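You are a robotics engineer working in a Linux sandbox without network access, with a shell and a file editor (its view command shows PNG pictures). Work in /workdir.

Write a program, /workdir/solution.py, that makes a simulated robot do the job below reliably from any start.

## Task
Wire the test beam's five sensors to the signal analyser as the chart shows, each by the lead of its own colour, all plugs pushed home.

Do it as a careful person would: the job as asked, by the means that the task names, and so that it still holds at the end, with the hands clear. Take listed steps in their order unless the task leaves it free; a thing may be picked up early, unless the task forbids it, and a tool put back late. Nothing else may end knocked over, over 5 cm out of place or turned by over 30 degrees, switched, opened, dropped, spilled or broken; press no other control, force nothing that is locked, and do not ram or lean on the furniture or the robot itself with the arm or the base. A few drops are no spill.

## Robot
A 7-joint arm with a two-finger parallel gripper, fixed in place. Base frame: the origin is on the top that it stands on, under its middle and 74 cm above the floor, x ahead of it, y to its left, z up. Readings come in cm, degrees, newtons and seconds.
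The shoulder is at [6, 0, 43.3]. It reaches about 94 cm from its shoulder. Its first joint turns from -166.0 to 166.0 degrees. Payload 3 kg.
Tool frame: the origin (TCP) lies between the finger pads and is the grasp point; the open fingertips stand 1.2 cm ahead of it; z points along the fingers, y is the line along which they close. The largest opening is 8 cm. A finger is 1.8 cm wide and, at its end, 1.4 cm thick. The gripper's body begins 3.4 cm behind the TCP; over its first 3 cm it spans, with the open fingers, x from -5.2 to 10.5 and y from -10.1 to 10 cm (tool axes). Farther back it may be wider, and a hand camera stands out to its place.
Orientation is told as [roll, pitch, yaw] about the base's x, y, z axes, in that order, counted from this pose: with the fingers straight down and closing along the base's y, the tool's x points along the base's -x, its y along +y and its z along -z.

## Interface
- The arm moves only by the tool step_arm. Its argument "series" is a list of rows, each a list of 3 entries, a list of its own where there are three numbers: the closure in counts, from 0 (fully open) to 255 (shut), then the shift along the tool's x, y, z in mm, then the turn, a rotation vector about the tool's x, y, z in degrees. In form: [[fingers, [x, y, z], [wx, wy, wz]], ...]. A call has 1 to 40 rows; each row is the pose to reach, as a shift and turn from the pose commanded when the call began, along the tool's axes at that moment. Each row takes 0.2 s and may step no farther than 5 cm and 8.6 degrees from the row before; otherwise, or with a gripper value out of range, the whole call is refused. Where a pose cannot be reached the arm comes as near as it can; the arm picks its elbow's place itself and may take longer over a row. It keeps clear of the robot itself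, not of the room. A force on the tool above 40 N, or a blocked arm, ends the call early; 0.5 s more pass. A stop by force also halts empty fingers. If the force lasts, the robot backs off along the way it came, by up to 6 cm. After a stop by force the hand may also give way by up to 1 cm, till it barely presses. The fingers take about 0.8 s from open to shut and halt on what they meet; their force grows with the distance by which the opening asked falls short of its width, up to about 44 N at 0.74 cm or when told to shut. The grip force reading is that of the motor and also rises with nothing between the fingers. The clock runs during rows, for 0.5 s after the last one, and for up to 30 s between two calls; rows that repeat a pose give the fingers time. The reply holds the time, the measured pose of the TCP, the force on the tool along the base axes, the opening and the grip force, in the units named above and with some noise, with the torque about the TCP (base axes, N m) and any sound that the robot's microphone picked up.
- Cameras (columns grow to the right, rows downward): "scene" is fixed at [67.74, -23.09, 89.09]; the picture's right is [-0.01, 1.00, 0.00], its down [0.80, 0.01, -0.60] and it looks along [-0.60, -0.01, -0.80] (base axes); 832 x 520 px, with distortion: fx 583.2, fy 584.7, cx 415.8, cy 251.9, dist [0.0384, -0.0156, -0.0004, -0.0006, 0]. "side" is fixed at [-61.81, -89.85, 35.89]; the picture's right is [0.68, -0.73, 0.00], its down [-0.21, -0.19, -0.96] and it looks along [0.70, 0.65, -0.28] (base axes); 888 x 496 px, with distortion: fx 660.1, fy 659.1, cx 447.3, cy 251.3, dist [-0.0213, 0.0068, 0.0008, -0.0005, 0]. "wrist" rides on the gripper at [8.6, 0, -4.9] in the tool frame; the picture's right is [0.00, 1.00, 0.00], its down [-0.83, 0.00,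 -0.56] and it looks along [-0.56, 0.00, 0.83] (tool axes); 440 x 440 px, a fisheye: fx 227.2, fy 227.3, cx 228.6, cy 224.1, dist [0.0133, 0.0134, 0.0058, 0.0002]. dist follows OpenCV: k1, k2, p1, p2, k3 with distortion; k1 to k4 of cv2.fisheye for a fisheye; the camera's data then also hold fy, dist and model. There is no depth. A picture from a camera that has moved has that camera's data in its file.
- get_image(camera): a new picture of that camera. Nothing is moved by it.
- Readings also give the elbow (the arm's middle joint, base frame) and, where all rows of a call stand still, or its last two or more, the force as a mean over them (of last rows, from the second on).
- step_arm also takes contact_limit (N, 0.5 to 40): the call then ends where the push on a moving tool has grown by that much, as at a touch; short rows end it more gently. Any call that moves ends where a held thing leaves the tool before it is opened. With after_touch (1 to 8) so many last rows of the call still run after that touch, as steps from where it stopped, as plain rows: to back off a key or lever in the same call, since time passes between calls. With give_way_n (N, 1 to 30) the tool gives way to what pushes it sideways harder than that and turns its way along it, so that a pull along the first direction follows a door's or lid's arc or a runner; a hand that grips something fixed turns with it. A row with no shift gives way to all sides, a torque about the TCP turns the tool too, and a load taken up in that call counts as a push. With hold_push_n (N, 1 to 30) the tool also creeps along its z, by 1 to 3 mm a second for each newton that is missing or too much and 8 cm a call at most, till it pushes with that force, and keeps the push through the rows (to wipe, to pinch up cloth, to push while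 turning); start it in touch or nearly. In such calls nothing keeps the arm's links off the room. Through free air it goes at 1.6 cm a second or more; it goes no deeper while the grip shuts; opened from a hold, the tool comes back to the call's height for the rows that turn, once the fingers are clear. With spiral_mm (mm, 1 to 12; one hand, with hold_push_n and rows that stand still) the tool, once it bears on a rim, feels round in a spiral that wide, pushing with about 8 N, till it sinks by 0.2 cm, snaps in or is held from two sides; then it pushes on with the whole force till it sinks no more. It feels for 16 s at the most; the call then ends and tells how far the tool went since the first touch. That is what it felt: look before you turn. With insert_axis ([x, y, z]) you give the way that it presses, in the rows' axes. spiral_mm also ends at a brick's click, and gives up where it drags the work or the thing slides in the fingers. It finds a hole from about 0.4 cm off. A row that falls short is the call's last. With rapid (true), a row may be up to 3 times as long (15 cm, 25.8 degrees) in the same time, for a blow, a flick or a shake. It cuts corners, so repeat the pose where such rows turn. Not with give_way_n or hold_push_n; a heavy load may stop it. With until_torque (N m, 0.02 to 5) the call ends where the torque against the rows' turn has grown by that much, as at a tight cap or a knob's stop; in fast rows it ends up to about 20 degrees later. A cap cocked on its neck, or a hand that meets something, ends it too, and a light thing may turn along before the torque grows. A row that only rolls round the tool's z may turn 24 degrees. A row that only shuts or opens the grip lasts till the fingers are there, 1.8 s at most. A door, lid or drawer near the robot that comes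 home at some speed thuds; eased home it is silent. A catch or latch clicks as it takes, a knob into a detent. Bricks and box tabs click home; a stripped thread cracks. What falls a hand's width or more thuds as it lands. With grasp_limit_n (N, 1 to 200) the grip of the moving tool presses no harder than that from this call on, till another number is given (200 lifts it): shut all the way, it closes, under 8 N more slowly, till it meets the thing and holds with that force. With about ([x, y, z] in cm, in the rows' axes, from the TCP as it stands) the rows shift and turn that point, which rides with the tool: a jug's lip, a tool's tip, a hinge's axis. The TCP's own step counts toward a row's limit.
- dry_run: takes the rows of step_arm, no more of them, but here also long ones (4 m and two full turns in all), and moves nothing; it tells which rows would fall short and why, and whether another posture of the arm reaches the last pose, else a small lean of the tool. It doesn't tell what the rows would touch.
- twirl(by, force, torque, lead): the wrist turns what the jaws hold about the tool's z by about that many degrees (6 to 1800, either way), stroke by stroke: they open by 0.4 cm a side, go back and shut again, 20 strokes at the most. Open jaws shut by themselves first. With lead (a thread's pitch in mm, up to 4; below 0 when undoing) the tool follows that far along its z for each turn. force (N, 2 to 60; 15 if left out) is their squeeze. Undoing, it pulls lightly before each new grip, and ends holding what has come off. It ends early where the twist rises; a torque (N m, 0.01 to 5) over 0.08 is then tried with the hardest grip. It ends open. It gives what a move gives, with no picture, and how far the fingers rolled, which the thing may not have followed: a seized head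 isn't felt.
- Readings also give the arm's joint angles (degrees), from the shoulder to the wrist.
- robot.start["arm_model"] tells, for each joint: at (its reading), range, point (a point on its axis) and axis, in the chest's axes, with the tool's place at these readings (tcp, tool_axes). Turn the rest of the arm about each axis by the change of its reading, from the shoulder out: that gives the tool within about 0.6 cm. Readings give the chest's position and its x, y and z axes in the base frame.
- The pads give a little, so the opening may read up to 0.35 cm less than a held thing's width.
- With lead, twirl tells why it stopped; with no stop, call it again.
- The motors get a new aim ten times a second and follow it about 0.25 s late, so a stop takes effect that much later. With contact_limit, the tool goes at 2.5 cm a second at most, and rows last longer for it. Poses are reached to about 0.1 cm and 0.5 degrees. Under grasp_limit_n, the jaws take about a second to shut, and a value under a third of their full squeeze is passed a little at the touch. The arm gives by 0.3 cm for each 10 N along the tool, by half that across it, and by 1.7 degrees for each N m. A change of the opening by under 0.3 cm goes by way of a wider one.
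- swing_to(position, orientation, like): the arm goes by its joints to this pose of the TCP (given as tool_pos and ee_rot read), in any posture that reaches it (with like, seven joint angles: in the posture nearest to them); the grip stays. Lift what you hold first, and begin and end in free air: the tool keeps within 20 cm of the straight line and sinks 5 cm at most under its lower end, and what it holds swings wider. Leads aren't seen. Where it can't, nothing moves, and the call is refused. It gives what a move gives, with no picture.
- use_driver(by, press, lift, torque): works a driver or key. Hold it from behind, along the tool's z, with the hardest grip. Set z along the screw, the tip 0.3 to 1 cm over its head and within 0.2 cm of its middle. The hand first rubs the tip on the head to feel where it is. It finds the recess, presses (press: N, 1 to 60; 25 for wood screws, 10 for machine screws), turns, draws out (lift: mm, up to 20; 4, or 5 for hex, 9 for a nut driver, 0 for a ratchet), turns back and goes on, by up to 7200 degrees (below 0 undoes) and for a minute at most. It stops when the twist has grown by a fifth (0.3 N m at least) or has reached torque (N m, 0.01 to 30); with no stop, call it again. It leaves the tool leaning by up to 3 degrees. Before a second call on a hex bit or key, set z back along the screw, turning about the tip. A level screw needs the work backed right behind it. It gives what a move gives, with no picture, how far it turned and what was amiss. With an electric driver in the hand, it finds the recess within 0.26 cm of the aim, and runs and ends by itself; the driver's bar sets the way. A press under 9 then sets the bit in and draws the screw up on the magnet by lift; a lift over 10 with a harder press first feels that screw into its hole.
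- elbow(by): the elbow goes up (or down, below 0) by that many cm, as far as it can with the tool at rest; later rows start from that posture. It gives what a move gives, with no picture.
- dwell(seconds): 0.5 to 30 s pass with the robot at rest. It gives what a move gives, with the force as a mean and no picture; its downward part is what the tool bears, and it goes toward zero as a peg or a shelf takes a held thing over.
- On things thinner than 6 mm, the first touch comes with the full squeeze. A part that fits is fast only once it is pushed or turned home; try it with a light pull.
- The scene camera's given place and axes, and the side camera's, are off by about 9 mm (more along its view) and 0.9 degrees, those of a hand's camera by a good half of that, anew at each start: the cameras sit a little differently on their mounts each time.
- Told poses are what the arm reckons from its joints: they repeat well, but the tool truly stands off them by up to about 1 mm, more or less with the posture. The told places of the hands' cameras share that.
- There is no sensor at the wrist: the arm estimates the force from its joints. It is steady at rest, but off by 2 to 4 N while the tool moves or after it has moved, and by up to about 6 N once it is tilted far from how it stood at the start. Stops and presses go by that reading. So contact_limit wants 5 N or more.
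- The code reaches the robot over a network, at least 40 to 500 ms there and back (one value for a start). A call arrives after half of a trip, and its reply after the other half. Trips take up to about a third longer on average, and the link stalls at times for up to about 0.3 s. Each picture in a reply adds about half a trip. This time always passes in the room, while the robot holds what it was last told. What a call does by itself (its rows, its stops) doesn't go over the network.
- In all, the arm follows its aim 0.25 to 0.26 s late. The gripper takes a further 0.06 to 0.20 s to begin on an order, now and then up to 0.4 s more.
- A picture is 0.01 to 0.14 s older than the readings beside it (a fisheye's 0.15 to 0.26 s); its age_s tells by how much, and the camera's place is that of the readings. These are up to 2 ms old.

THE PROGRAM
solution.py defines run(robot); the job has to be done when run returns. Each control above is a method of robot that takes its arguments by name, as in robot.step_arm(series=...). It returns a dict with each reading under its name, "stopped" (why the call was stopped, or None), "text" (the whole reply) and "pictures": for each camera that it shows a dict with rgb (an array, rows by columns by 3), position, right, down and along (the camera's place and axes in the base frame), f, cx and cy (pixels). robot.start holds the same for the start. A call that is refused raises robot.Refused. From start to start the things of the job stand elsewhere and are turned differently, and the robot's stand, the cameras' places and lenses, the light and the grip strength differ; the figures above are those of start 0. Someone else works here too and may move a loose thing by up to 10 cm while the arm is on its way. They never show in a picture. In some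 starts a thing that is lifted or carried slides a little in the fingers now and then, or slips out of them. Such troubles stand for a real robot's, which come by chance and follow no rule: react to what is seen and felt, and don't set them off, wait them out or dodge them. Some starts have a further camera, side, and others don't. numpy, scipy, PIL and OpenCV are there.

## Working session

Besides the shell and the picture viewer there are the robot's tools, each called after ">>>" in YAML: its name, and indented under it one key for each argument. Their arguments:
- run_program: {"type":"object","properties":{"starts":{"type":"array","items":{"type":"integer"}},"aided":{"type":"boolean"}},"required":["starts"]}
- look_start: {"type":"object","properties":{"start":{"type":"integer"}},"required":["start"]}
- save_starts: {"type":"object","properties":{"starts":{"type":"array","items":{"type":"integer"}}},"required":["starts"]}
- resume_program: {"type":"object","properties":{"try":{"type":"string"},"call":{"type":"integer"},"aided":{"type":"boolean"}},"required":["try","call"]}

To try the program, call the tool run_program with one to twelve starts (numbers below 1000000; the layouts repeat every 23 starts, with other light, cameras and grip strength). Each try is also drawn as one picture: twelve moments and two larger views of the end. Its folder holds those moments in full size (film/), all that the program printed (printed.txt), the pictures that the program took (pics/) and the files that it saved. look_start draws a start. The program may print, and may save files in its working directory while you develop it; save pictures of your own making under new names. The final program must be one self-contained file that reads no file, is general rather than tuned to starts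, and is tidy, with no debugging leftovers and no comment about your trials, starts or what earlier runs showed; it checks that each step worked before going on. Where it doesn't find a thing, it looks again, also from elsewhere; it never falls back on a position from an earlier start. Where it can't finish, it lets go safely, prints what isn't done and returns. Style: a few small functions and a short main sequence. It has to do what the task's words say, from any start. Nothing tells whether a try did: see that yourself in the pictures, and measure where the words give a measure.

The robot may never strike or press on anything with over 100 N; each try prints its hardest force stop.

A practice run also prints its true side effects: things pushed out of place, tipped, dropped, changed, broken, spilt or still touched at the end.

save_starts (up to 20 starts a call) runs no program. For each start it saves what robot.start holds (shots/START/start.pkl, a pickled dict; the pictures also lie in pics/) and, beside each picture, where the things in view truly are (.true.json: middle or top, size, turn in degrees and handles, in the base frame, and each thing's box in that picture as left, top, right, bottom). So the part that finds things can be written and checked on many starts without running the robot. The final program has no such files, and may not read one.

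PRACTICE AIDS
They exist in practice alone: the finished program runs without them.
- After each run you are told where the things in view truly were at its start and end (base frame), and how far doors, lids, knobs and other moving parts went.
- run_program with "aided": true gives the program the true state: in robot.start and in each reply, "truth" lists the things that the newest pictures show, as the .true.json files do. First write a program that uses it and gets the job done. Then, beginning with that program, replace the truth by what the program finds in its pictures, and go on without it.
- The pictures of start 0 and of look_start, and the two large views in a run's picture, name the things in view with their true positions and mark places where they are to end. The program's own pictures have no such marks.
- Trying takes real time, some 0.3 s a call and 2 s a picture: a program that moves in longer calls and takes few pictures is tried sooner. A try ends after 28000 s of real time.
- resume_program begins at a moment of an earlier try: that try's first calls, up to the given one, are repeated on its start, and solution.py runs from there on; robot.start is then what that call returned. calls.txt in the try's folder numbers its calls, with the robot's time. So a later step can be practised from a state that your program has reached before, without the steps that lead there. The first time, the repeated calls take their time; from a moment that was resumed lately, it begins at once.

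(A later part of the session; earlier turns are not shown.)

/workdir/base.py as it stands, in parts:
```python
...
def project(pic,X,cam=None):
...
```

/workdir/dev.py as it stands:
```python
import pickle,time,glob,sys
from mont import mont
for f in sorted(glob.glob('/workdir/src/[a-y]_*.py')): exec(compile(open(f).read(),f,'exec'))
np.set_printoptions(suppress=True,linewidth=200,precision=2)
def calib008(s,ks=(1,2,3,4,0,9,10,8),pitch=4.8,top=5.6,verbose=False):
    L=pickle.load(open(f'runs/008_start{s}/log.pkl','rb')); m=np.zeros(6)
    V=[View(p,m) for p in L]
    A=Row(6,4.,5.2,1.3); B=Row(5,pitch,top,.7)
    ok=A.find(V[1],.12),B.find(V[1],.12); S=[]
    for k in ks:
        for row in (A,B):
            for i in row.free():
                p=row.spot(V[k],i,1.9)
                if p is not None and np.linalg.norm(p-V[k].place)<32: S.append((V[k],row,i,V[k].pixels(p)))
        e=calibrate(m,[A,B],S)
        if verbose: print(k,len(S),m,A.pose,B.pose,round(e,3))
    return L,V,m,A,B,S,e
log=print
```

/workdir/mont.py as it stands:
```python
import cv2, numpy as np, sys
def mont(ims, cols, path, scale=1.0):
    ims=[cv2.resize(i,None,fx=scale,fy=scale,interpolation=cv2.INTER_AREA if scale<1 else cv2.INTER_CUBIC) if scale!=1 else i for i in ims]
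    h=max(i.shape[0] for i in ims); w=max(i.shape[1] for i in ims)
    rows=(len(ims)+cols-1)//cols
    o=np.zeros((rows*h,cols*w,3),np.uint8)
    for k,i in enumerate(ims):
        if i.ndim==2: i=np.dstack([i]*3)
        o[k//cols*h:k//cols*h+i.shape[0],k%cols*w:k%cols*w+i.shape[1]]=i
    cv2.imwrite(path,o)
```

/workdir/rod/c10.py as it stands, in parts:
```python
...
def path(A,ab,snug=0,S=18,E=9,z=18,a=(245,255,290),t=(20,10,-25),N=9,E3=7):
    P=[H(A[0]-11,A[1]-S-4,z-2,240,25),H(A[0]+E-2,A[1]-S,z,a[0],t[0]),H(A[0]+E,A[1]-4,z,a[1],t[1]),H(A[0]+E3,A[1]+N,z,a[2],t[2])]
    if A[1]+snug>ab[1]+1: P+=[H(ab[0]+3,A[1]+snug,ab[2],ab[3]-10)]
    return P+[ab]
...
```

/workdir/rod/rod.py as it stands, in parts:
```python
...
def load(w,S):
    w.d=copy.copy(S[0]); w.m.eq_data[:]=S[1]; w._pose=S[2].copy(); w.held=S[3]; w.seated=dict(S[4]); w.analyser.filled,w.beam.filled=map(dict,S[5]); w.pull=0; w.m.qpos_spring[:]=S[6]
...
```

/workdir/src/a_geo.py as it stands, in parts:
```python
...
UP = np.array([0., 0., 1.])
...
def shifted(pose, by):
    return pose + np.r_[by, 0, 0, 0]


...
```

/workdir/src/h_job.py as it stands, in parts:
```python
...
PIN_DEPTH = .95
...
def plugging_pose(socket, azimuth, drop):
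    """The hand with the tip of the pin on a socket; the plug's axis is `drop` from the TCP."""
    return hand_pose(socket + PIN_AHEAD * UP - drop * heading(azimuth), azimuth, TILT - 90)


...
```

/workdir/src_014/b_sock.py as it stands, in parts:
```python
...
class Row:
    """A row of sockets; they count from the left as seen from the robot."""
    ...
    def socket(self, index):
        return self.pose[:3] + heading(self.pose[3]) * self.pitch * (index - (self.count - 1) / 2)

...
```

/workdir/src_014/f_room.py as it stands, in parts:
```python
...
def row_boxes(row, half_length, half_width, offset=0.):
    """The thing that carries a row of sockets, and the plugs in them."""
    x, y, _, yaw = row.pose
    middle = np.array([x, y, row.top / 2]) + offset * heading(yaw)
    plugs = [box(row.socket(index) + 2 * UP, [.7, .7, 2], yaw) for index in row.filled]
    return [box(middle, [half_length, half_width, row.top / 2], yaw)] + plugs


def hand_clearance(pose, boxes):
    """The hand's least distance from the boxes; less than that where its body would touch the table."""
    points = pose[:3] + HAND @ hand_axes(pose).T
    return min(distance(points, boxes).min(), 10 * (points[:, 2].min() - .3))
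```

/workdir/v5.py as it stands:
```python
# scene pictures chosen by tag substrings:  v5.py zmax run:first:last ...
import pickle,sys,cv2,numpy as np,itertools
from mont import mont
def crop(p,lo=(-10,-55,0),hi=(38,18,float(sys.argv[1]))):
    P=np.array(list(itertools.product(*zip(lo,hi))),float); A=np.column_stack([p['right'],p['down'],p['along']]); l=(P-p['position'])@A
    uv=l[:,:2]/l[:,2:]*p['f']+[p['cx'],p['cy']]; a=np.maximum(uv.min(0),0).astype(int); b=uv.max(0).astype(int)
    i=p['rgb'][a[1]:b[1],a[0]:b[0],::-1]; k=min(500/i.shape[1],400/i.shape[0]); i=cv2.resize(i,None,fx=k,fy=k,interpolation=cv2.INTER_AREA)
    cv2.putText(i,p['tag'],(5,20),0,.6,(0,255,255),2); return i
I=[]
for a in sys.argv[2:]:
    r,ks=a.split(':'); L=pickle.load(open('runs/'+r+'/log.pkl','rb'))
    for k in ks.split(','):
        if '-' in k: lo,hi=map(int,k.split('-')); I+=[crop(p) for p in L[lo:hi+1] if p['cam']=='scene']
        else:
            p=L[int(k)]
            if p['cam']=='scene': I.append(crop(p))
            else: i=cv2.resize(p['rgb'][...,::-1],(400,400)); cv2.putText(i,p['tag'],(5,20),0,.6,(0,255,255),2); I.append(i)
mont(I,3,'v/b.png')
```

```bash
cd /workdir && grep -A8 -m2 short runs/015_start0/log.txt | cut -c1-250; for s in 0 22; do echo == $s; awk '$3>140 && $3<300' runs/015_start$s/moves.txt | grep -v -E "dwell|contact" | cut -c1-135 | sed 's/step_arm//' | awk 'NR<9 || NR>24'; done
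```

```text
[269 c115 p25] short [ 21.87  12.69  17.34  35.1  -45.     0.  ] [ 30.48 -14.85  17.92 -79.65 -15.     0.19] [-43.3, 22.9, 1.2, 137.5, -163.6, -32.6, 22.6] rce: 43.9
joint angles: [-43.3, 22.9, 1.2, 137.5, -163.6, -32.6, 22.6]
elbow: [20.59, -13.51, 69.22]
out of reach, approached as far as the arm can: row 7 (row 7: joint 5, 6 at its end (1 is at the shoulder); short by 1.7 cm and 7.0 degrees)
joints allow a turn about the tool's z of: [100.0, -230.0]
chest position: [0.01, -0.01, 43.3]
chest axes: [[1.0, 0.0, 0.0], [0.0, 1.0, 0.0], [0.0, 0.0, 1.0]]
[269 c115 p25] TROUBLE a pose is out of reach
[283 c121 p26] after [  0.85 -33.09  18.02 210.24  45.     0.14] [([14.7, -25.7, 6.0], None, 10.5), ([23.0, -20.3, 6.5], 1, None), ([2.0, -38.1, 0.7], 90, None)]
[283 c121 p26] === red 1
[285 c122 p26] short [ 14. -41.  22. 180.  20.   0.] [  8.74 -37.83  20.43 191.95  29.9    0.43] [-16.7, 45.2, -60.8, 126.6, -163.8, -32.8, 84.3] force: 0.1
joint angles: [-16.7, 45.2, -60.8, 126.6, -163.8, -32.8, 84.3]
== 0
62   146.6 [22.14, 3.25, 17.33] [0.1, -45.0, -145.1] [1.0, 2.2, -2.4] 1.25 [-17, 3, 36, 168, -15, 55, -181]  
66   149.9 [23.36, 4.11, 11.01] [0.2, -45.1, -145.3] [-3.3, 2.2, 0.6] 1.25 [-14, 23, 28, 160, -32, 49, -167]  
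69   157.7 [23.39, 4.08, 7.69] [0.0, -45.1, -145.2] [-1.9, 2.5, -1.0] 2.66 [-11, 31, 22, 157, -38, 46, -162]  
70   159.1 [25.67, 5.72, 12.15] [0.0, -45.0, -145.2] [-0.6, 2.6, -0.7] 2.66 [-14, 22, 31, 157, -28, 53, -169]  
71   164.6 [14.09, -41.04, 26.12] [-0.1, -44.8, 121.0] [-0.8, 1.4, -1.7] 2.66 [-67, 19, -7, 120, -9, 85, -191]  
73   169.8 [14.02, -40.93, 21.98] [0.0, 20.3, 0.0] [-2.5, 0.4, 0.8] 2.66 [-61, 5, -13, 148, -32, 37, -47]  
76   176.1 [-8.47, -22.77, 6.87] [0.1, 45.0, -85.3] [1.0, 0.5, -1.2] 2.14 [-85, 35, -22, 146, -5, 43, -18]  
79   179.3 [-8.77, -19.65, 3.38] [0.0, 45.2, -88.3] [0.2, -0.1, -1.8] 2.14 [-88, 41, -20, 147, -2, 37, -19]  
110   257.5 [1.4, -40.97, 1.49] [0.0, 45.1, 55.0] [-0.9, 1.2, 3.8] 2.1 [-51, 51, -28, 136, -148, 32, 28]  
111   259.2 [1.38, -40.94, 1.49] [0.1, 45.2, 55.0] [-3.5, 2.0, 3.7] 1.28 [-51, 51, -28, 136, -148, 32, 28]  
112   260.6 [3.42, -38.15, 6.92] [0.3, 44.7, 54.9] [-2.2, 0.9, -2.6] 1.28 [-43, 40, -34, 145, -144, 30, 24]  
113   266.2 [31.96, -24.23, 18.0] [-0.2, 10.1, 74.9] [-0.1, -1.0, -1.6] 1.26 [13, 32, -61, 139, -133, -26, 19]  
115   268.6 [30.48, -14.85, 17.92] [-0.2, -15.0, 100.4] [-1.9, -1.1, -0.6] 1.26 [-43, 23, 1, 138, -164, -33, 23]  
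116   273.9 [-2.26, -34.71, 4.54] [0.2, 44.9, 30.3] [-1.4, 1.8, -0.1] 1.26 [-32, 58, -45, 139, -134, 11, 45]  
118   279.5 [-2.28, -34.87, 1.56] [-0.1, 45.0, 29.7] [-2.4, 4.4, -0.8] 2.48 [-34, 63, -41, 136, -132, 12, 46]  
119   281.1 [0.84, -33.07, 6.98] [-0.2, 45.0, 30.1] [-1.6, -0.3, -0.7] 2.46 [-21, 56, -50, 144, -127, 7, 42]  
120   282.9 [0.85, -33.09, 18.02] [-0.2, 45.0, 30.1] [-1.9, 0.0, -1.8] 2.46 [-2, 52, -75, 151, -135, -6, 40]  
122   285.0 [8.74, -37.83, 20.43] [-0.5, 29.9, 11.7] [-0.3, 0.9, -1.0] 2.46 [-17, 45, -61, 127, -164, -33, 84]  
124   286.2 [9.04, -37.92, 20.52] [-1.3, 28.9, 10.8] [-1.3, 0.0, -1.7] 2.46 [-17, 44, -61, 127, -163, -33, 84]  
126   287.2 [9.32, -37.97, 20.67] [-2.0, 28.2, 10.1] [-2.6, 0.2, -1.4] 2.46 [-17, 44, -61, 127, -163, -33, 84]  
128   288.2 [9.56, -38.08, 20.74] [-2.5, 27.4, 9.3] [-0.5, -0.3, -1.0] 2.46 [-17, 43, -61, 127, -162, -33, 84]  
130   289.2 [9.82, -38.19, 20.85] [-2.6, 26.9, 8.8] [-1.9, 0.9, -1.0] 2.46 [-17, 43, -61, 126, -162, -33, 84]  
132   290.2 [10.05, -38.27, 20.97] [-3.3, 26.0, 8.1] [-0.8, 0.4, -2.4] 2.46 [-18, 42, -60, 126, -163, -33, 86]  
134   291.3 [10.23, -38.35, 21.06] [-3.4, 25.6, 7.6] [-0.9, 0.9, -1.8] 2.46 [-18, 42, -60, 126, -163, -33, 86]  
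136   292.3 [10.45, -38.43, 21.07] [-4.0, 25.1, 7.3] [-0.1, 1.9, -1.8] 2.46 [-18, 41, -60, 126, -162, -33, 86]  
138   293.4 [10.6, -38.46, 21.2] [-4.1, 24.6, 6.8] [0.0, 1.8, -0.6] 2.46 [-18, 41, -60, 126, -162, -33, 86]  
140   294.4 [10.71, -38.55, 21.24] [-4.5, 23.8, 6.2] [0.0, -0.6, -1.7] 2.46 [-19, 40, -59, 126, -163, -33, 87]  
142   295.5 [10.95, -38.64, 21.32] [-4.9, 23.5, 5.8] [-0.5, 2.4, -1.9] 2.46 [-19, 40, -59, 126, -163, -33, 88]  
144   296.6 [11.13, -38.75, 21.43] [-4.9, 23.0, 5.2] [0.2, 2.0, -2.4] 2.46 [-19, 39, -59, 126, -163, -33, 88]  
146   297.6 [11.22, -38.75, 21.46] [-5.5, 22.5, 5.0] [-0.4, 1.1, -2.0] 2.46 [-19, 39, -59, 126, -162, -33, 88]  
148   298.7 [11.41, -38.83, 21.53] [-5.5, 22.1, 4.5] [-1.9, 1.2, -1.1] 2.46 [-19, 39, -59, 126, -162, -33, 88]  
150   299.7 [11.53, -38.95, 21.55] [-5.5, 22.1, 4.5] [-3.1, 2.6, -1.0] 2.46 [-19, 39, -59, 125, -162, -33, 88]  
== 22
62   144.9 [21.93, 2.96, 17.27] [0.4, -45.2, -145.4] [2.3, -0.2, -2.7] 1.29 [110, -28, -102, 165, -43, 68, -159]  
66   148.2 [23.11, 3.94, 11.09] [-0.1, -44.8, -144.8] [1.9, -1.8, -1.4] 1.29 [131, -39, -127, 158, -54, 64, -151]  
69   155.9 [23.08, 3.84, 7.78] [0.1, -45.4, -145.5] [2.3, -0.4, -2.2] 2.57 [136, -45, -134, 154, -60, 64, -147]  
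70   157.3 [25.41, 5.39, 12.3] [0.1, -45.2, -145.4] [2.3, -0.3, -2.7] 2.57 [131, -39, -123, 155, -50, 68, -152]  
71   162.7 [14.01, -41.08, 25.87] [-0.3, -45.0, 121.0] [-0.8, -0.5, -0.8] 2.57 [43, -47, -110, 117, -39, 101, -163]  
73   167.9 [14.03, -40.94, 22.01] [-0.2, 20.3, 0.2] [0.2, 0.1, -1.9] 2.57 [42, -12, -118, 146, -47, 44, -37]  
76   174.6 [-8.53, -22.58, 7.03] [0.3, 45.3, -85.2] [-1.1, -0.7, -0.5] 2.07 [25, -40, -146, 142, -52, 63, 15]  
79   177.8 [-8.82, -19.72, 3.32] [-0.2, 45.1, -90.4] [-1.0, -2.0, 0.1] 2.07 [20, -48, -147, 142, -59, 62, 22]  
110   256.2 [2.6, -40.6, 1.52] [0.0, 44.8, 60.1] [3.0, -0.2, 0.7] 2.11 [32, -59, -140, 145, -159, 68, -36]  
111   257.6 [2.61, -40.58, 1.52] [0.0, 44.8, 60.1] [2.2, -0.6, 1.0] 1.29 [32, -59, -141, 145, -159, 68, -36]  
112   259.1 [4.26, -37.67, 6.88] [0.0, 44.8, 60.1] [2.9, -0.2, -1.7] 1.29 [28, -50, -133, 155, -153, 68, -35]  
113   264.5 [32.2, -22.6, 17.99] [-0.1, 10.0, 74.6] [0.7, -0.2, -1.1] 1.29 [44, -49, -98, 159, -90, 55, -52]  
115   272.6 [21.91, 12.6, 17.25] [-0.1, -45.1, -145.0] [3.0, -1.1, -2.3] 1.29 [128, -47, -106, 156, -44, 76, -141]  
119   275.9 [23.14, 13.44, 11.03] [-0.1, -45.1, -145.0] [1.3, -0.5, -2.3] 1.29 [140, -53, -122, 150, -52, 71, -139]  
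122   283.7 [23.13, 13.44, 7.69] [0.5, -44.8, -145.3] [1.9, -0.7, -1.2] 2.57 [145, -56, -128, 148, -56, 68, -137]  
123   285.1 [25.45, 15.14, 12.22] [0.5, -44.8, -145.3] [2.0, -0.7, -2.9] 2.57 [142, -53, -119, 146, -48, 74, -140]  
124   290.9 [14.09, -41.0, 26.0] [0.0, -44.8, 120.9] [-0.5, -0.8, -1.4] 2.57 [40, -55, -105, 116, -44, 106, -158]  
126   296.3 [14.0, -41.05, 21.97] [-0.2, 20.2, 0.0] [0.9, 0.5, -1.3] 2.57 [32, -19, -109, 145, -54, 49, -32]  
```

```bash
cd /workdir && python v5.py 22 015_start22:9-45 && python - <<'E'
import cv2; i=cv2.imread('/workdir/v/b.png'); print(i.shape)
E
```

```text
(1674, 1500, 3)
```

View /workdir/v/b.png

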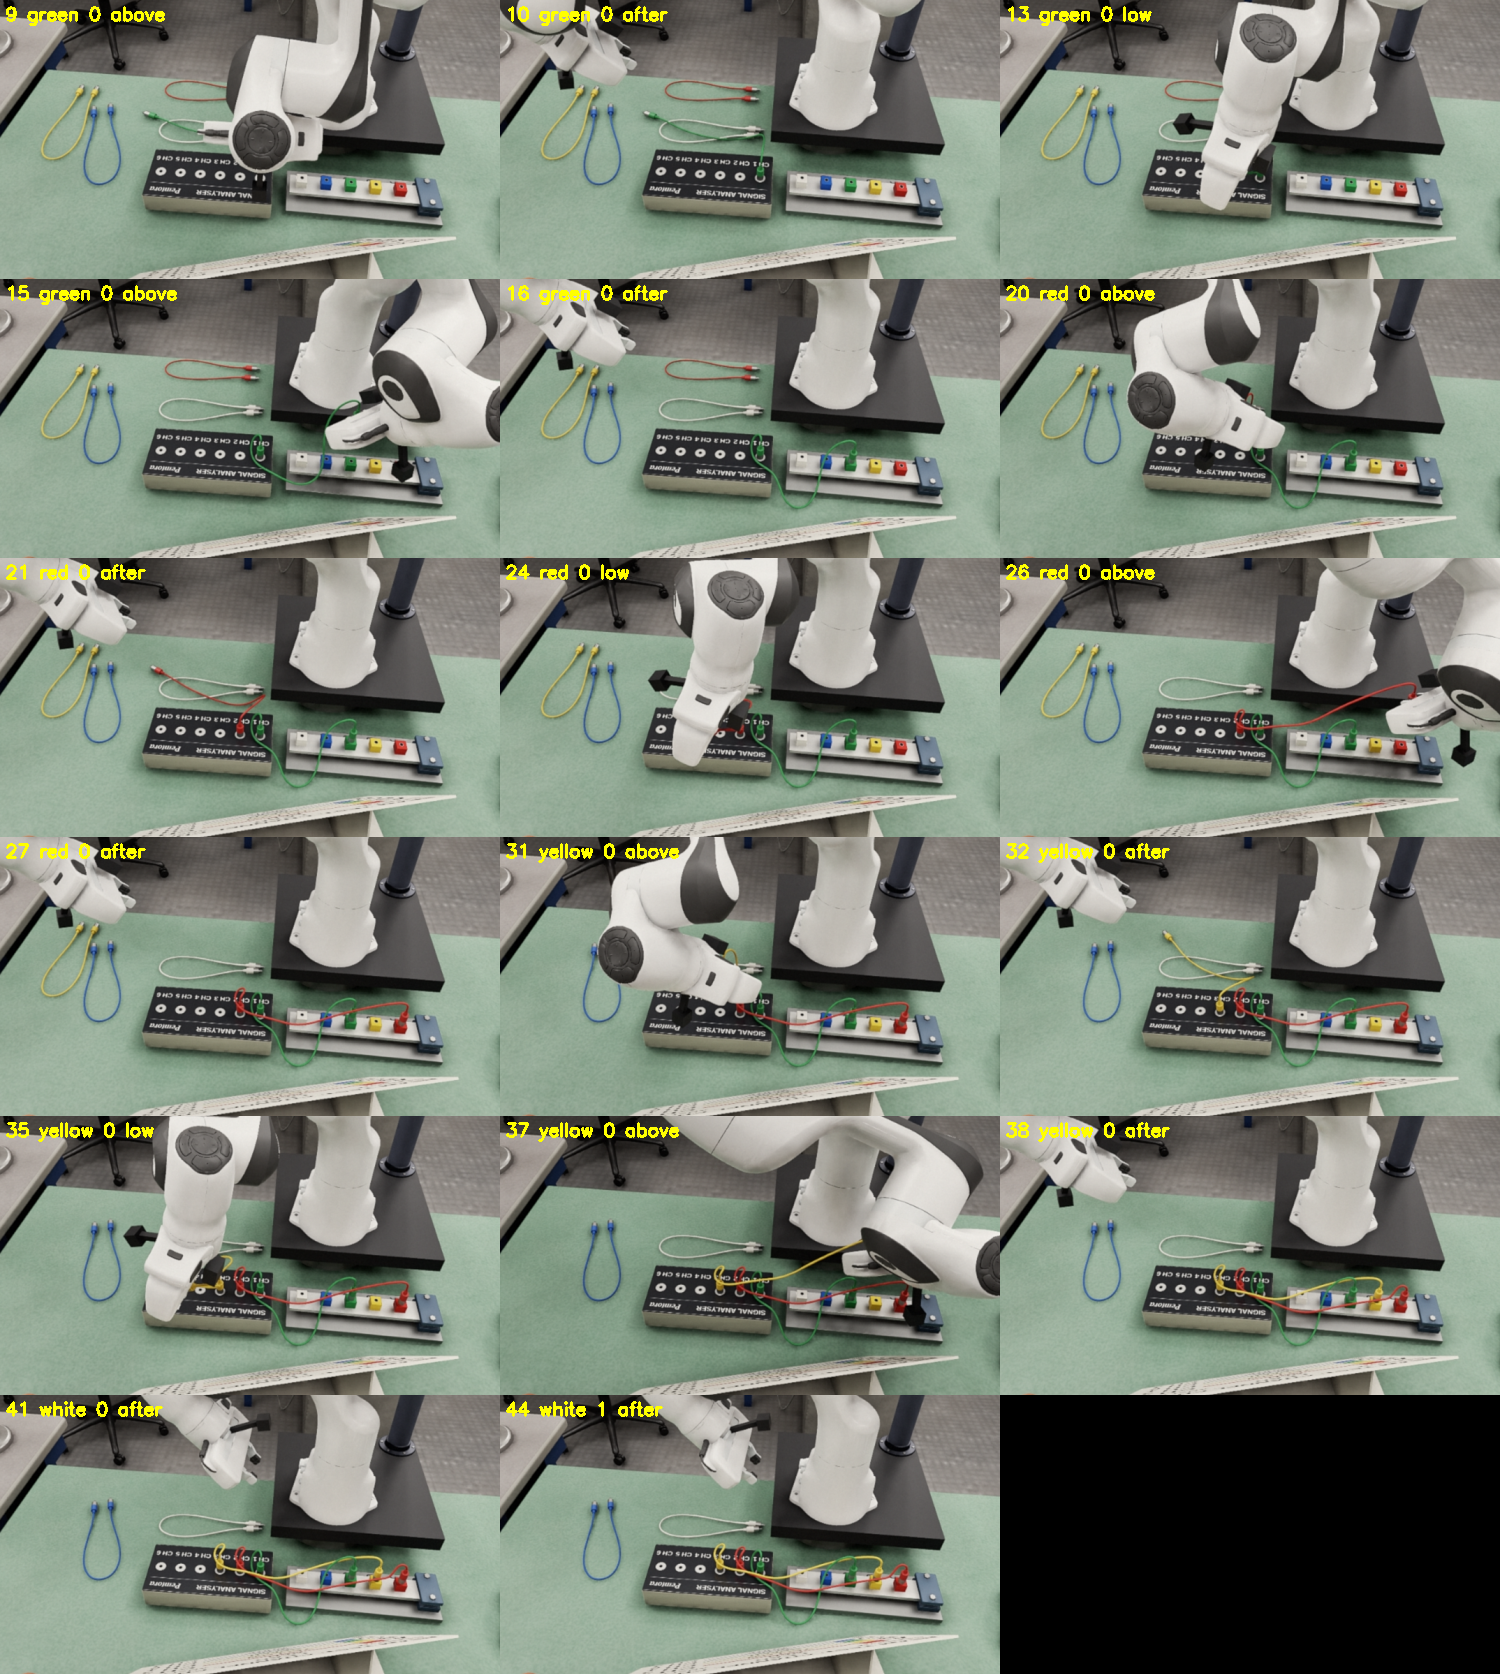

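```bash
cd /workdir && grep -h -B1 swing_to runs/*/moves.txt | cut -c1-150 | head -24; for s in 0 12 2 22; do grep -E "spot|options|azimuth|close" runs/015_start$s/log.txt | cut -c1-170 | head -18; echo; done
```

```text
1 swing_to  1.9 [-4.37, -38.23, 27.21] [-0.3, 11.9, -1.7] [-0.4, -0.4, -0.2] 8.0 [-95, -10, -8, 157, -25, 32, -80]  
2 swing_to  4.5 [10.81, -25.12, 23.61] [0.1, 23.3, -3.1] [-2.2, 0.0, 0.2] 8.0 [-32, -27, -44, 172, -53, 53, -26]  
3 swing_to  6.4 [26.04, -11.98, 20.01] [-0.2, 35.1, -5.1] [-0.5, -0.1, -0.1] 8.0 [-18, -3, -7, 163, -14, 54, -7]  
4 dwell {'seconds': 0.5} 7.5 [26.03, -12.01, 20.01] [0.0, 35.0, -5.0] [0.2, -0.3, 0.4] 8.0 [-18, -3, -7, 163, -14, 54, -8]  
6 swing_to  10.0 [27.33, 5.19, 14.98] [0.0, 39.9, 14.9] [-0.4, 1.5, 0.5] 8.0 [13, 10, 1, 160, -1, 50, 0]  
7 dwell {'seconds': 0.5} 11.1 [27.32, 5.17, 14.98] [-0.1, 40.0, 14.9] [-1.1, 1.4, 0.7] 8.0 [13, 10, 1, 160, -1, 50, 0]  
9 swing_to  13.3 [25.92, -11.69, 15.96] [0.0, 37.6, -12.5] [-1.5, 0.8, -0.1] 8.0 [-22, 8, -4, 160, -10, 49, -4]  
10 swing_to  14.9 [24.5, -28.54, 17.0] [0.1, 35.0, -40.0] [0.8, 2.2, -0.2] 8.0 [-50, 16, -4, 143, -8, 56, -7]  
11 dwell {'seconds': 0.5} 16.0 [24.51, -28.52, 16.98] [0.2, 35.0, -39.9] [-0.6, 2.4, -0.4] 8.0 [-50, 16, -4, 143, -8, 56, -7]  
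13 swing_to  18.9 [27.96, -25.98, 29.99] [0.2, -15.3, 15.1] [0.1, 0.6, -2.0] 8.0 [-46, -26, -8, 168, 20, 33, -85]  
14 dwell {'seconds': 0.5} 20.0 [27.97, -25.99, 29.98] [0.2, -15.2, 15.0] [-0.1, 1.3, -2.1] 8.0 [-46, -26, -8, 168, 20, 33, -85]  
16 swing_to  23.2 [20.23, -29.73, 23.43] [0.0, 0.0, -37.6] [0.2, 0.3, 0.3] 8.0 [-61, -13, -4, 169, -2, 24, -25]  
17 swing_to  24.7 [12.55, -33.5, 17.0] [0.1, 15.0, -90.3] [0.7, -0.5, -0.3] 8.0 [-77, 7, -2, 156, 6, 32, 5]  
18 dwell {'seconds': 0.5} 25.9 [12.57, -33.5, 17.0] [0.1, 14.9, -90.0] [1.1, 0.5, 0.3] 8.0 [-77, 7, -2, 156, 6, 31, 5]  
20 swing_to  28.4 [13.89, -34.52, 17.99] [0.1, 0.0, -23.3] [-0.3, 1.4, -0.2] 8.0 [-78, 4, 1, 164, 0, 13, -54]  
21 swing_to  31.4 [15.25, -35.52, 18.97] [0.0, -15.1, 43.3] [0.2, 0.9, -1.4] 8.0 [-76, 4, -1, 156, 26, 30, -145]  
22 swing_to  33.1 [16.52, -36.5, 20.04] [0.1, -30.1, 110.3] [0.4, 0.6, -1.3] 8.0 [-69, 13, -4, 138, -1, 58, -183]  
23 dwell {'seconds': 0.5} 34.2 [16.53, -36.5, 20.04] [0.1, -30.1, 110.0] [-0.1, 0.6, -1.6] 8.0 [-69, 13, -4, 138, -1, 58, -183]  
25 swing_to  36.5 [15.28, -38.72, 21.05] [0.2, -4.9, 54.8] [-0.7, 2.1, -2.2] 8.0 [-67, 3, -9, 154, 9, 27, -140]  
26 swing_to  39.5 [14.01, -41.04, 21.97] [0.2, 19.9, 0.1] [0.5, 2.0, 1.0] 8.0 [-58, 6, -16, 148, -30, 36, -48]  
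--
29 step_arm  43.5 [14.01, -41.03, 21.98] [0.3, 19.8, 0.1] [0.6, 2.0, 0.4] 2.14 [-58, 6, -16, 148, -30, 36, -49]  
30 swing_to  45.4 [4.9, -24.67, 18.0] [-0.2, 44.9, -89.6] [-0.7, 0.3, -0.5] 2.14 [-83, 10, -8, 152, 0, 62, -2]  
31 swing_to  46.9 [4.94, -24.68, 7.03] [-0.1, 45.1, -89.3] [0.2, 1.5, -1.8] 2.14 [-83, 32, -7, 146, 4, 47, -4]  
[42 c22 p7] options [(2.9126015, array([  1.85, -18.45,  92.25]), (0, 45, 0)), (1.2868569, array([ -2.08, -18.45,  93.  ]), (0, 45, 0))]
[49 c25 p8] close [ -2.   -18.82  90.  ] 0.91 [0.3 0.  0. ] 0.07
[60 c30 p8] azimuth 0.0 1.5
[60 c30 p8] spot [ -0.25 -43.82 230.  ]
[108 c47 p12] options [(2.14211, array([ -5.7 , -42.9 , 224.25]), (0, 45, 0))]
[123 c54 p13] close [ -5.6  -42.7  225.75] 0.93 [ 0. -0. -0.] 0.2
[133 c59 p13] azimuth 35.0 1.5
[171 c75 p18] options [(2.7076027, array([ -5.1 , -18.42,  93.  ]), (0, 45, 0)), (0.7625422, array([ -8.85, -18.37,  94.5 ]), (0, 45, 0))]
[177 c78 p19] close [ -8.75 -18.8   91.5 ] 0.91 [-0. -0. -0.] 0.0
[188 c83 p19] azimuth -30.0 1.2
[188 c83 p19] spot [ -1.05 -44.28 225.  ]
[235 c100 p23] options [(0.026000699, array([  0.95, -41.97, 234.  ]), (0, 45, 0))]
[250 c107 p24] close [  0.9  -41.67 234.75] 0.9 [ 0. -0. -0.] 0.0
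[261 c112 p24] azimuth 35.0 1.5

[44 c22 p7] options [(1.2575028, array([ -2.13, -18.45,  93.75]), (0, 45, 0)), (3.8667116, array([  1.85, -18.37,  92.25]), (0, 45, 0))]
[51 c25 p8] close [ -2.   -18.75  90.75] 0.88 [0.3 0.  0. ] 0.14
[61 c30 p8] azimuth 0.0 1.5
[61 c30 p8] spot [  2.3  -44.75 235.  ]
[110 c47 p12] options [(2.492169, array([  2.5 , -49.55, 260.25]), (-20, 45, 0))]
[127 c54 p13] close [  3.95 -49.12 250.5 ] 0.93 [ 0. -0. -0.] 0.0
[138 c59 p13] azimuth 35.0 1.5
[176 c75 p18] options [(2.6565065, array([ -5.1, -18.3,  94.5]), (0, 45, 0)), (1.0589755, array([ -8.95, -18.35,  95.25]), (0, 45, 0))]
[182 c78 p19] close [ -8.83 -18.7   90.  ] 0.91 [-0. -0. -0.] 0.0
[193 c83 p19] azimuth -30.0 1.16
[193 c83 p19] spot [  0.04 -41.88 225.  ]
[242 c100 p23] options [(0.01840046, array([  0.52, -41.35, 234.  ]), (0, 45, 0))]
[258 c107 p24] close [  0.65 -41.32 234.75] 0.92 [ 0. -0. -0.] 0.0
[269 c112 p24] azimuth 35.0 1.5

[44 c22 p7] options [(3.5370603, array([  1.8 , -18.55,  90.75]), (0, 45, 0)), (0.631382, array([ -2.15, -18.55,  93.  ]), (0, 45, 0))]
[51 c25 p8] close [ -2.05 -18.97  90.  ] 0.92 [0.3 0.  0. ] 0.05
[62 c30 p8] azimuth 0.0 1.5
[62 c30 p8] spot [  1.75 -45.19 235.  ]
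[112 c47 p12] options [(0.0, array([ -0.05, -41.85, 243.  ]), (0, 45, 0))]
[129 c54 p13] close [  0.7  -42.2  246.75] 0.93 [ 0. -0. -0.] 0.0
[136 c59 p15] options [(0.0, array([  0.6 , -42.15, 245.25]), (0, 45, 0))]
[153 c66 p16] close [  0.77 -42.05 246.  ] 0.93 [ 0. -0. -0.] 0.0
[164 c71 p16] azimuth 0.0 1.5
[203 c87 p21] options [(2.5422544, array([ -5.23, -18.8 ,  93.  ]), (0, 45, 0)), (0.81104577, array([ -9.2 , -18.77,  93.75]), (0, 45, 0))]
[210 c90 p22] close [ -8.95 -19.25  90.  ] 0.91 [-0. -0. -0.] 0.0
[222 c95 p22] azimuth -30.0 1.2
[222 c95 p22] spot [  1.93 -44.21 230.  ]
[270 c112 p26] options [(2.8593905, array([  2.97, -51.75, 249.  ]), (-10, 45, 0))]
[286 c119 p27] close [  3.72 -51.4  251.25] 0.91 [ 0. -0. -0.] 0.04
[297 c124 p27] azimuth 0.0 1.5

[41 c22 p7] options [(2.7480888, array([  1.87, -18.45,  91.5 ]), (0, 45, 0)), (0.9791379, array([ -2.03, -18.47,  92.25]), (0, 45, 0))]
[48 c25 p8] close [ -2.05 -18.8   90.75] 0.92 [0.3 0.  0. ] 0.06
[58 c30 p8] azimuth 0.0 1.5
[58 c30 p8] spot [  2.42 -44.02 235.  ]
[106 c47 p12] options [(1.0, array([  3.27, -42.77, 250.5 ]), (-10, 45, 0))]
[121 c54 p13] close [  3.4  -42.67 246.  ] 0.94 [ 0. -0. -0.] 0.0
[132 c59 p13] azimuth 35.0 1.5
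[169 c75 p18] options [(2.588843, array([ -5.18, -18.4 ,  93.75]), (0, 45, 0)), (0.95551366, array([ -8.93, -18.4 ,  94.5 ]), (0, 45, 0))]
[176 c78 p19] close [ -8.88 -18.77  90.  ] 0.91 [-0. -0. -0.] 0.0
[186 c83 p19] azimuth -30.0 1.2
[186 c83 p19] spot [  2.58 -43.04 230.  ]
[233 c100 p23] options [(0.022003561, array([  2.05, -41.55, 241.5 ]), (0, 45, 0))]
[248 c107 p24] close [  2.12 -41.4  240.  ] 0.92 [ 0. -0. -0.] 0.0
[259 c112 p24] azimuth 35.0 1.5
[297 c128 p29] options [(2.621916, array([ -3.93, -59.02, 183.75]), (0, 45, 0)), (0.3544042, array([ -3.93, -63.  , 183.75]), (0, 45, 0))]
[304 c131 p30] close [ -3.75 -62.85 180.  ] 0.93 [-0. -0. -0.] 0.0
[314 c136 p30] azimuth -30.0 1.2
[314 c136 p30] spot [  2.01 -43.74 225.  ]
```

```bash
cd /workdir && cat > d16.py <<'E'
import pickle,glob,numpy as np
names=set()
for f in sorted(glob.glob('runs/0*/log.pkl')):
    try: L=pickle.load(open(f,'rb'))
    except Exception as e: continue
    last={}; o=''
    for p in L:
        if not isinstance(p,dict): continue
        for t in p.get('truth') or []:
            n=t['name']; names.add(n)
            if 'plug' in n or 'centre' not in t: continue
            c=np.array(t['centre'])
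            if n in last and np.linalg.norm(c-last[n])>2.5 and n.split()[0] not in p.get('tag',''): o+=f" | {n} {np.round(c-last[n],0)} {p.get('tag')}"
            last[n]=c
    print(f.split('/')[1],len(L),o[:330])
print(names)
E
python d16.py | tail -32; python - <<'E'
import sys; sys.path.insert(0,'/workdir')
from dev import *
r=Row(6,4.,5.2,1.3); r.pose=np.array([22.5,-25.3,5.2,-90]); r.filled={0:1}
B=row_boxes(r,12.5,6)[1:]
print([ (a,round(hand_clearance(shifted(plugging_pose(r.socket(1),a,-.85),-PIN_DEPTH*UP),B),2)) for a in range(-40,41,10)])
r.filled={0:1,1:1,2:1}
B=row_boxes(r,12.5,6)[1:]
print([ (a,round(hand_clearance(shifted(plugging_pose(r.socket(3),a,-.85),-PIN_DEPTH*UP),B),2)) for a in range(-40,41,10)])
E
```

```text
008_start3 11 
008_start7 11 
008_start8 11 
009_start0 67 
009_start12 0 
009_start2 67 
009_start5 73 
010_start0 25  | green lead [ 2. -4.  9.] 8 half | green lead [  4. -11.  26.] 10 up | green lead [-1.  4. -1.] 11 up | green lead [-2.  2. -3.] 12 turned | green lead [-0. -4. -6.] 16 touch | green lead [12.  2. -9.] 18 lay | green lead [ 2. 16. -5.] 20 above | green lead [ 1. -1. -4.] 22 first
010_start12 25  | green lead [ 1. -4.  9.] 8 half | green lead [ 3. -9. 25.] 10 up | green lead [ 2.  1. -3.] 12 turned | green lead [ 2. -5. -7.] 16 touch | green lead [-3.  5.  0.] 17 touch | green lead [ 6.  2. -8.] 18 lay | green lead [ 2. 13. -6.] 20 above | green lead [-0.  2. -5.] 22 first
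010_start19 27  | green lead [ 2. -4.  9.] 10 half | green lead [ 1. -6. 24.] 12 up | green lead [-0.  5.  0.] 13 up | green lead [ 2.  5. -3.] 14 turned | green lead [ 0. -3.  0.] 15 turned | green lead [-2.  2. -7.] 18 touch | green lead [ 5.  6. -8.] 20 lay | green lead [ 6. 16. -7.] 22 above | green lead [ 0.  1. -5.] 24 first
010_start2 28  | green lead [ 0. -4.  9.] 10 half | green lead [  3. -10.  25.] 12 up | green lead [-0.  6. -1.] 13 up | green lead [ 2.  9. -3.] 14 turned | green lead [ 0. -3.  0.] 15 turned | green lead [0. 3. 0.] 17 still | green lead [-2. -1. -7.] 18 touch | green lead [ 2.  8. -5.] 20 lay | green lead [ 8. 10. -7.] 22 above | green lead
011_start0 10  | green lead [ -7. -17.  30.] 8 turned
011_start12 12  | green lead [ -6. -14.  30.] 10 turned
011_start19 10  | white lead [-2.  9.  0.] 8 plate
011_start2 12  | green lead [ -6. -13.  30.] 10 turned
012_start0 22  | green lead [ -5. -13.  31.] 10 turned | green lead [16.  5. -9.] 12 touch | green lead [-0.  6. -4.] 14 lay | green lead [-0.  9. -7.] 16 above | green lead [ 0.  0. -6.] 18 first
012_start12 33  | green lead [ -4. -15.  31.] 8 turned | green lead [ 18.   8. -10.] 10 touch | green lead [ 2.  6. -7.] 12 lay | green lead [-3. 10. -7.] 14 above | green lead [-1.  1. -3.] 16 first | green lead [0. 0. 3.] 20 turn2 | green lead [ 7. -2.  4.] 22 way | green lead [2. 4. 1.] 24 way | green lead [ 2.  6. -1.] 26 way | green lead 
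012_start19 20  | green lead [ -4. -14.  31.] 8 turned | green lead [-2.  4.  1.] 9 turned | green lead [ 18.   2. -10.] 10 touch | green lead [ 2.  7. -7.] 12 lay | green lead [-2. 10. -8.] 14 above | green lead [ 0. -1. -3.] 16 first
012_start2 22  | green lead [ -3. -12.  31.] 10 turned | green lead [ 16.   0. -10.] 12 touch | green lead [ 2.  5. -6.] 14 lay | green lead [-2.  7. -5.] 16 above | green lead [ 1.  0. -6.] 18 first
013_start0 73 
013_start12 67 
013_start19 74 
013_start2 83 
014_start0 96  | blue lead [ -6. -11.  -0.] 63 white 3 | signal analyser [-0.  4.  0.] 63 white 3 | blue lead [-11. -21.  -7.] 65 white 3 after | blue lead [-2. -2.  0.] 66 white 4 | blue lead [2. 2. 0.] 67 white 4 | blue lead [-1. -3.  0.] 68 white 4 | red lead [-10. -30.  -7.] 86 green 1 after
014_start12 152 
014_start2 86 
014_start22 147 
015_start0 52 
015_start12 52 
015_start2 55 
015_start22 48 
{'sensor test beam', 'green plug', 'red plug', 'blue plug', 'yellow plug', 'white lead', 'red lead', 'white plug', 'green lead', 'yellow lead', 'channel chart', 'signal analyser', 'desk lamp', 'desk lamp switch', 'blue lead'}
[(-40, np.float64(2.16)), (-30, np.float64(1.61)), (-20, np.float64(1.05)), (-10, np.float64(0.48)), (0, np.float64(0.1)), (10, np.float64(0.05)), (20, np.float64(0.07)), (30, np.float64(-0.46)), (40, np.float64(-0.16))]
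[(-40, np.float64(2.16)), (-30, np.float64(1.61)), (-20, np.float64(1.05)), (-10, np.float64(0.48)), (0, np.float64(0.1)), (10, np.float64(0.05)), (20, np.float64(0.07)), (30, np.float64(-0.46)), (40, np.float64(-0.16))]
```

```bash
cd /workdir && cat > d17.py <<'E'
import pickle,sys,numpy as np
c=sys.argv[1]
for r in sys.argv[2:]:
    L=pickle.load(open(f'runs/{r}/log.pkl','rb')); last=None; print(r)
    for p in L:
        P=sorted(tuple(t['centre'][:2]) for t in p.get('truth') or [] if t['name']==c+' plug')
        if len(P)==2 and (last is None or np.abs(np.subtract(P,last)).max()>.25): print('  ',p['tag'],P); last=P
E
python d17.py white 015_start0 015_start12 015_start2 015_start22 014_start12 014_start2 | cut -c1-90 | head -70
```

```text
015_start0
   0  [(5.0, -20.2), (8.9, -20.3)]
   10 green 0 after [(5.3, -20.3), (8.9, -20.3)]
   13 green 0 low [(5.0, -20.3), (11.0, -21.1)]
   21 red 0 after [(5.0, -20.3), (10.3, -21.0)]
   23 red 0 [(5.0, -20.3), (9.9, -20.8)]
   24 red 0 low [(5.0, -20.3), (7.7, -23.1)]
015_start12
   0  [(4.8, -18.9), (8.8, -18.9)]
   24 red 0 low [(4.5, -18.9), (5.9, -18.3)]
015_start2
   0  [(4.8, -18.9), (8.8, -18.9)]
   10 green 0 after [(4.9, -18.9), (8.3, -18.8)]
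   12 green 0 [(3.7, -18.9), (8.6, -18.8)]
   15 green 1 [(2.3, -18.9), (8.6, -18.8)]
015_start22
   0  [(5.0, -16.9), (8.9, -17.0)]
   8 green 0 [(5.5, -16.8), (8.7, -17.0)]
   10 green 0 after [(5.5, -16.8), (7.6, -17.1)]
   13 green 0 low [(5.5, -16.8), (7.0, -17.2)]
014_start12
   0  [(4.8, -18.9), (8.8, -18.9)]
   8 yellow 0 [(6.3, -18.9), (8.7, -19.0)]
   53 white 3 [(5.8, -18.8), (8.7, -19.0)]
   54 white 3 after [(5.3, -18.5), (8.7, -19.0)]
   58 white 5 after [(5.5, -18.5), (7.7, -18.8)]
   74 green 3 [(5.9, -18.3), (7.7, -18.8)]
   82 green 3 [(6.3, -17.3), (10.7, -17.4)]
   90 green 3 [(6.7, -17.1), (10.7, -17.4)]
   94 green 3 [(7.6, -16.6), (10.7, -17.4)]
   102 green 3 [(8.2, -16.3), (10.7, -17.4)]
   106 green 3 [(8.6, -16.1), (10.7, -17.4)]
   114 green 3 [(9.1, -15.9), (11.0, -17.3)]
   122 green 3 [(9.5, -15.8), (11.2, -17.2)]
   126 green 3 [(9.4, -15.4), (11.6, -17.1)]
   130 green 3 [(9.7, -15.4), (11.4, -17.1)]
   138 green 3 [(9.4, -15.3), (11.5, -17.1)]
014_start2
   0  [(4.8, -18.9), (8.8, -18.9)]
   13 yellow 0 low [(3.1, -18.9), (5.9, -20.0)]
   21 blue 0 after [(3.1, -18.9), (5.5, -20.0)]
   52 white 4 [(2.7, -18.8), (5.6, -19.8)]
   70 green 3 after [(2.9, -18.8), (5.3, -19.8)]
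   75 green 5 [(3.3, -18.7), (5.3, -19.8)]
```

```bash
cd /workdir && grep -h -E "plugs|options|close|gripped|TROUBLE" runs/015_start22/log.txt | tail -11 | cut -c1-220; echo; for r in runs/01[345]*; do grep -h -A1 " close " $r/log.txt | grep -v '^--' | paste - - | sed -E 's/.*\] ([0-9.]+) \[.*\] ([0-9.]+)\t\[[^]]*\] /\2 \1 /' | cut -c1-50; done | sort -n | awk '$1>0.11' | column -c 200
```

```text
[433 c187 p41] TROUBLE the fingers did not get round the white plug
[440 c192 p43] plugs white [array([  5.4 , -16.95,  88.5 ,   0.72]), array([  7.07, -17.37,  93.  ,   0.7 ]), array([  9.8 , -29.55, 105.  ,   0.62]), array([ 10.4 , -34.82, 267.  ,   0.6 ]), array([  2.  , -57.65, 225.7
[440 c192 p43] options [(4.7426560027302465, array([  5.4 , -16.95,  88.5 ]), (0, 45, 0))]
[457 c199 p44] close [  5.45 -16.82  87.75] 0.73 [ 0.3  -0.01  0.  ] 0.33
[462 c202 p44] TROUBLE the fingers did not get round the white plug
[469 c207 p46] plugs white [array([  5.42, -16.9 ,  88.5 ,   0.77]), array([  7.25, -17.35,  96.  ,   0.74]), array([ 10.42, -32.05,  96.  ,   0.63]), array([  3.8 , -33.55, 270.75,   0.61]), array([  2.  , -57.62, 222.7
[469 c207 p46] options []
[474 c210 p47] plugs white [array([  5.45, -16.87,  87.75,   0.77]), array([  7.2 , -17.25,  96.75,   0.74]), array([ 10.2 , -30.52, 281.25,   0.66]), array([-12.58, -72.12, 263.25,   0.65]), array([  0.45, -10.42, 182.2
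[474 c210 p47] options []
[479 c213 p48] plugs white [array([  5.12, -22.3 ,  84.  ,   0.67]), array([  8.15, -22.65, 105.  ,   0.66]), array([  4.6 , -26.3 , 261.  ,   0.65]), array([  4.  , -30.9 ,  85.5 ,   0.64]), array([  3.9 , -33.37, 270. 
[479 c213 p48] options [(7.848683391161693, array([  5.12, -22.3 ,  84.  ]), (0, 20, 0)), (10.677164955474977, array([  8.15, -22.65, 105.  ]), (-60, 20, 0))]
bash: column: command not found
```

```bash
cd /workdir && python v5.py 22 015_start22:39,40,42,43,46,47
```

```text
(no output)
```

View /workdir/v/b.png

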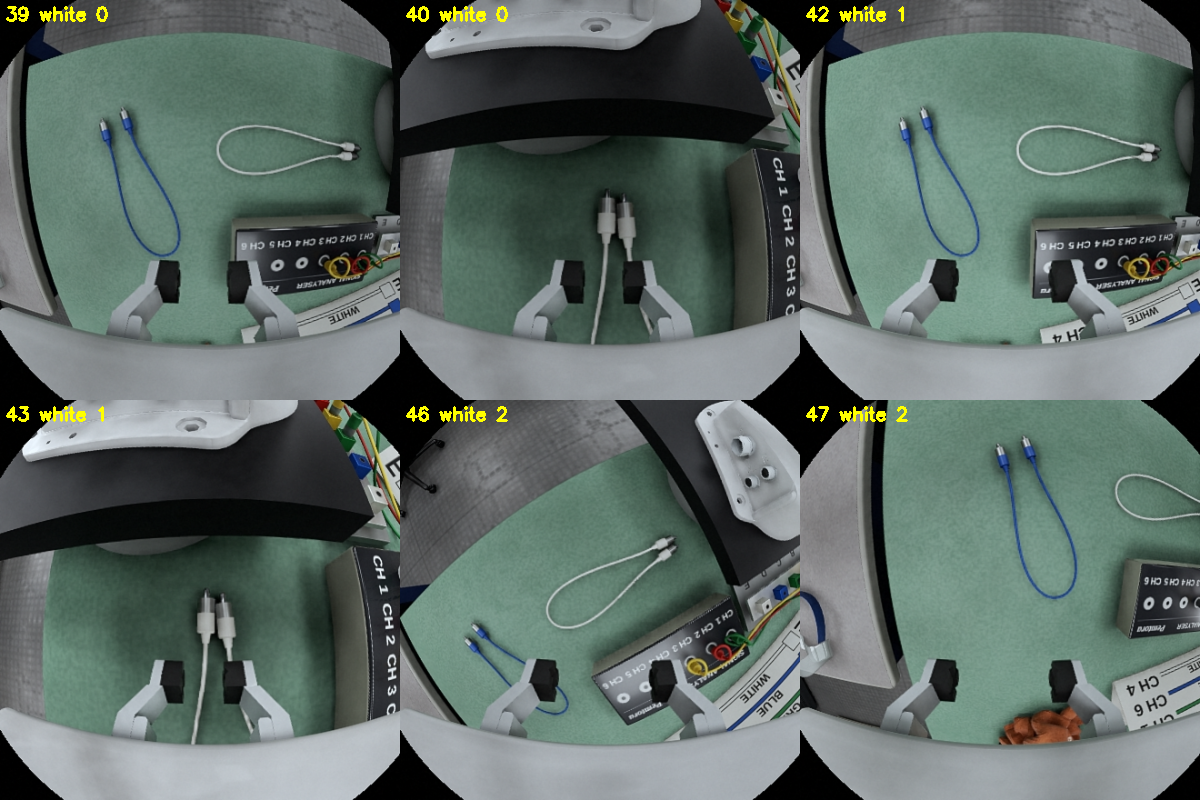

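```bash
cd /workdir && cat > d18.py <<'E'
import glob,re,numpy as np
R=[]
for f in sorted(glob.glob('runs/01[3-9]*/log.txt')):
    L=open(f).read().split('\n'); col=''
    for i,l in enumerate(L):
        if '===' in l: col=l.split()[-2]
        if ' close ' in l:
            v=l.split(); sc=float(re.search(r'\] ([0-9.]+) \[',l.split('close')[1]).group(1)); n=L[i+1].split('] ',1)[1][:34]
            R.append((float(v[-1]),sc,col,n,f[5:-8]))
for r in sorted(R):
    if r[0]>.11 or 'gripped -0.0' not in r[3] and 'gripped 0.0' not in r[3]: print(*r)
print(len(R))
E
python d18.py
```

```text
0.0 0.61 white TROUBLE the white plug is not wher 014_start0
0.0 0.62 white TROUBLE the white plug is not wher 014_start0
0.0 0.93 green TROUBLE the green plug is not wher 015_start2
0.0 0.94 white TROUBLE the white plug is not wher 014_start22
0.04 0.58 white TROUBLE the white plug is not wher 014_start12
0.07 0.69 white TROUBLE the white plug is not wher 014_start0
0.08 0.75 green gripped 0.38 1.26 014_start0
0.13 0.86 red gripped 0.33 1.3 013_start19
0.14 0.88 green gripped -0.0 1.27 015_start12
0.14 0.9 green TROUBLE the fingers did not get ro 014_start22
0.14 0.9 yellow gripped 0.01 1.29 014_start2
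0.14 0.92 yellow gripped 0.23 1.25 014_start22
0.14 0.93 white gripped 0.18 1.23 013_start2
0.15 0.82 white gripped -0.0 1.23 014_start12
0.18 0.71 white TROUBLE the white plug is not wher 014_start2
0.19 0.61 white TROUBLE the white plug is not wher 014_start0
0.2 0.72 white TROUBLE the white plug is not wher 014_start2
0.2 0.93 green gripped 0.29 1.25 015_start0
0.22 0.88 white gripped -0.02 1.29 013_start12
0.23 0.69 green TROUBLE the green plug is not wher 014_start0
0.25 0.74 white TROUBLE the white plug is not wher 014_start2
0.26 0.9 green TROUBLE the fingers did not get ro 013_start2
0.26 0.9 yellow gripped 0.26 1.26 013_start0
0.26 0.91 green TROUBLE the fingers did not get ro 014_start2
0.27 0.91 yellow gripped 0.29 1.3 013_start19
0.29 0.9 green TROUBLE the fingers did not get ro 013_start2
0.3 0.89 green TROUBLE the fingers did not get ro 013_start2
0.31 0.89 green TROUBLE the fingers did not get ro 013_start2
0.32 0.83 white TROUBLE the fingers did not get ro 014_start12
0.32 0.86 green TROUBLE the fingers did not get ro 013_start2
0.32 0.87 green TROUBLE the fingers did not get ro 013_start2
0.33 0.73 white TROUBLE the fingers did not get ro 015_start22
0.33 0.89 green TROUBLE the fingers did not get ro 013_start2
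0.34 0.73 white TROUBLE the fingers did not get ro 015_start22
0.36 0.91 white TROUBLE the fingers did not get ro 014_start2
0.37 0.71 white TROUBLE the white plug is not wher 014_start2
0.41 0.64 blue TROUBLE the blue plug is not where 013_start2
0.42 0.22 blue TROUBLE the blue plug is not where 013_start0
0.42 0.74 white TROUBLE the fingers did not get ro 014_start2
0.45 0.82 green TROUBLE the fingers did not get ro 014_start2
0.45 0.82 white TROUBLE the fingers did not get ro 014_start12
0.45 0.87 white TROUBLE the fingers did not get ro 014_start12
0.46 0.21 blue TROUBLE the blue plug is not where 013_start0
0.48 0.9 white TROUBLE the fingers did not get ro 014_start2
0.5 0.24 blue TROUBLE the blue plug is not where 013_start0
0.5 0.25 blue TROUBLE the blue plug is not where 013_start0
0.5 0.68 blue TROUBLE the blue plug is not where 013_start2
0.5 0.68 blue TROUBLE the blue plug is not where 013_start2
0.5 0.68 blue TROUBLE the blue plug is not where 013_start2
0.5 0.68 blue TROUBLE the blue plug is not where 013_start2
0.5 0.69 blue TROUBLE the blue plug is not where 013_start2
0.54 0.24 blue TROUBLE the blue plug is not where 013_start0
0.65 0.84 green TROUBLE the fingers did not get ro 014_start2
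142
```

```bash
cd /workdir && cat > v8.py <<'E'
# zoom on the rows: v8.py run:tagpart,tagpart ...   (rectified at the sockets' height)
import pickle,sys,cv2,numpy as np
from mont import mont
from base import project
I=[]
for a in sys.argv[1:]:
    r,ks=a.split(':'); L=pickle.load(open('runs/'+r+'/log.pkl','rb'))
    for k in ks.split(','):
        p=L[int(k)] if k.lstrip('-').isdigit() else [p for p in L if k.replace('_',' ') in p['tag']][-1]
        x,y=np.meshgrid(np.arange(10,36,.07),np.arange(-42,18,.07),indexing='ij'); P=np.dstack([x,y,0*x+5.5])
        i=cv2.remap(p['rgb'][...,::-1],project(p,P).astype(np.float32),None,cv2.INTER_CUBIC); cv2.putText(i,r+' '+p['tag'],(5,20),0,.6,(0,255,255),2); I.append(i)
mont(I,2,'v/b.png')
E
python v8.py 015_start0:16 015_start12:16 015_start2:19 015_start22:16,27,38
```

```text
(no output)
```

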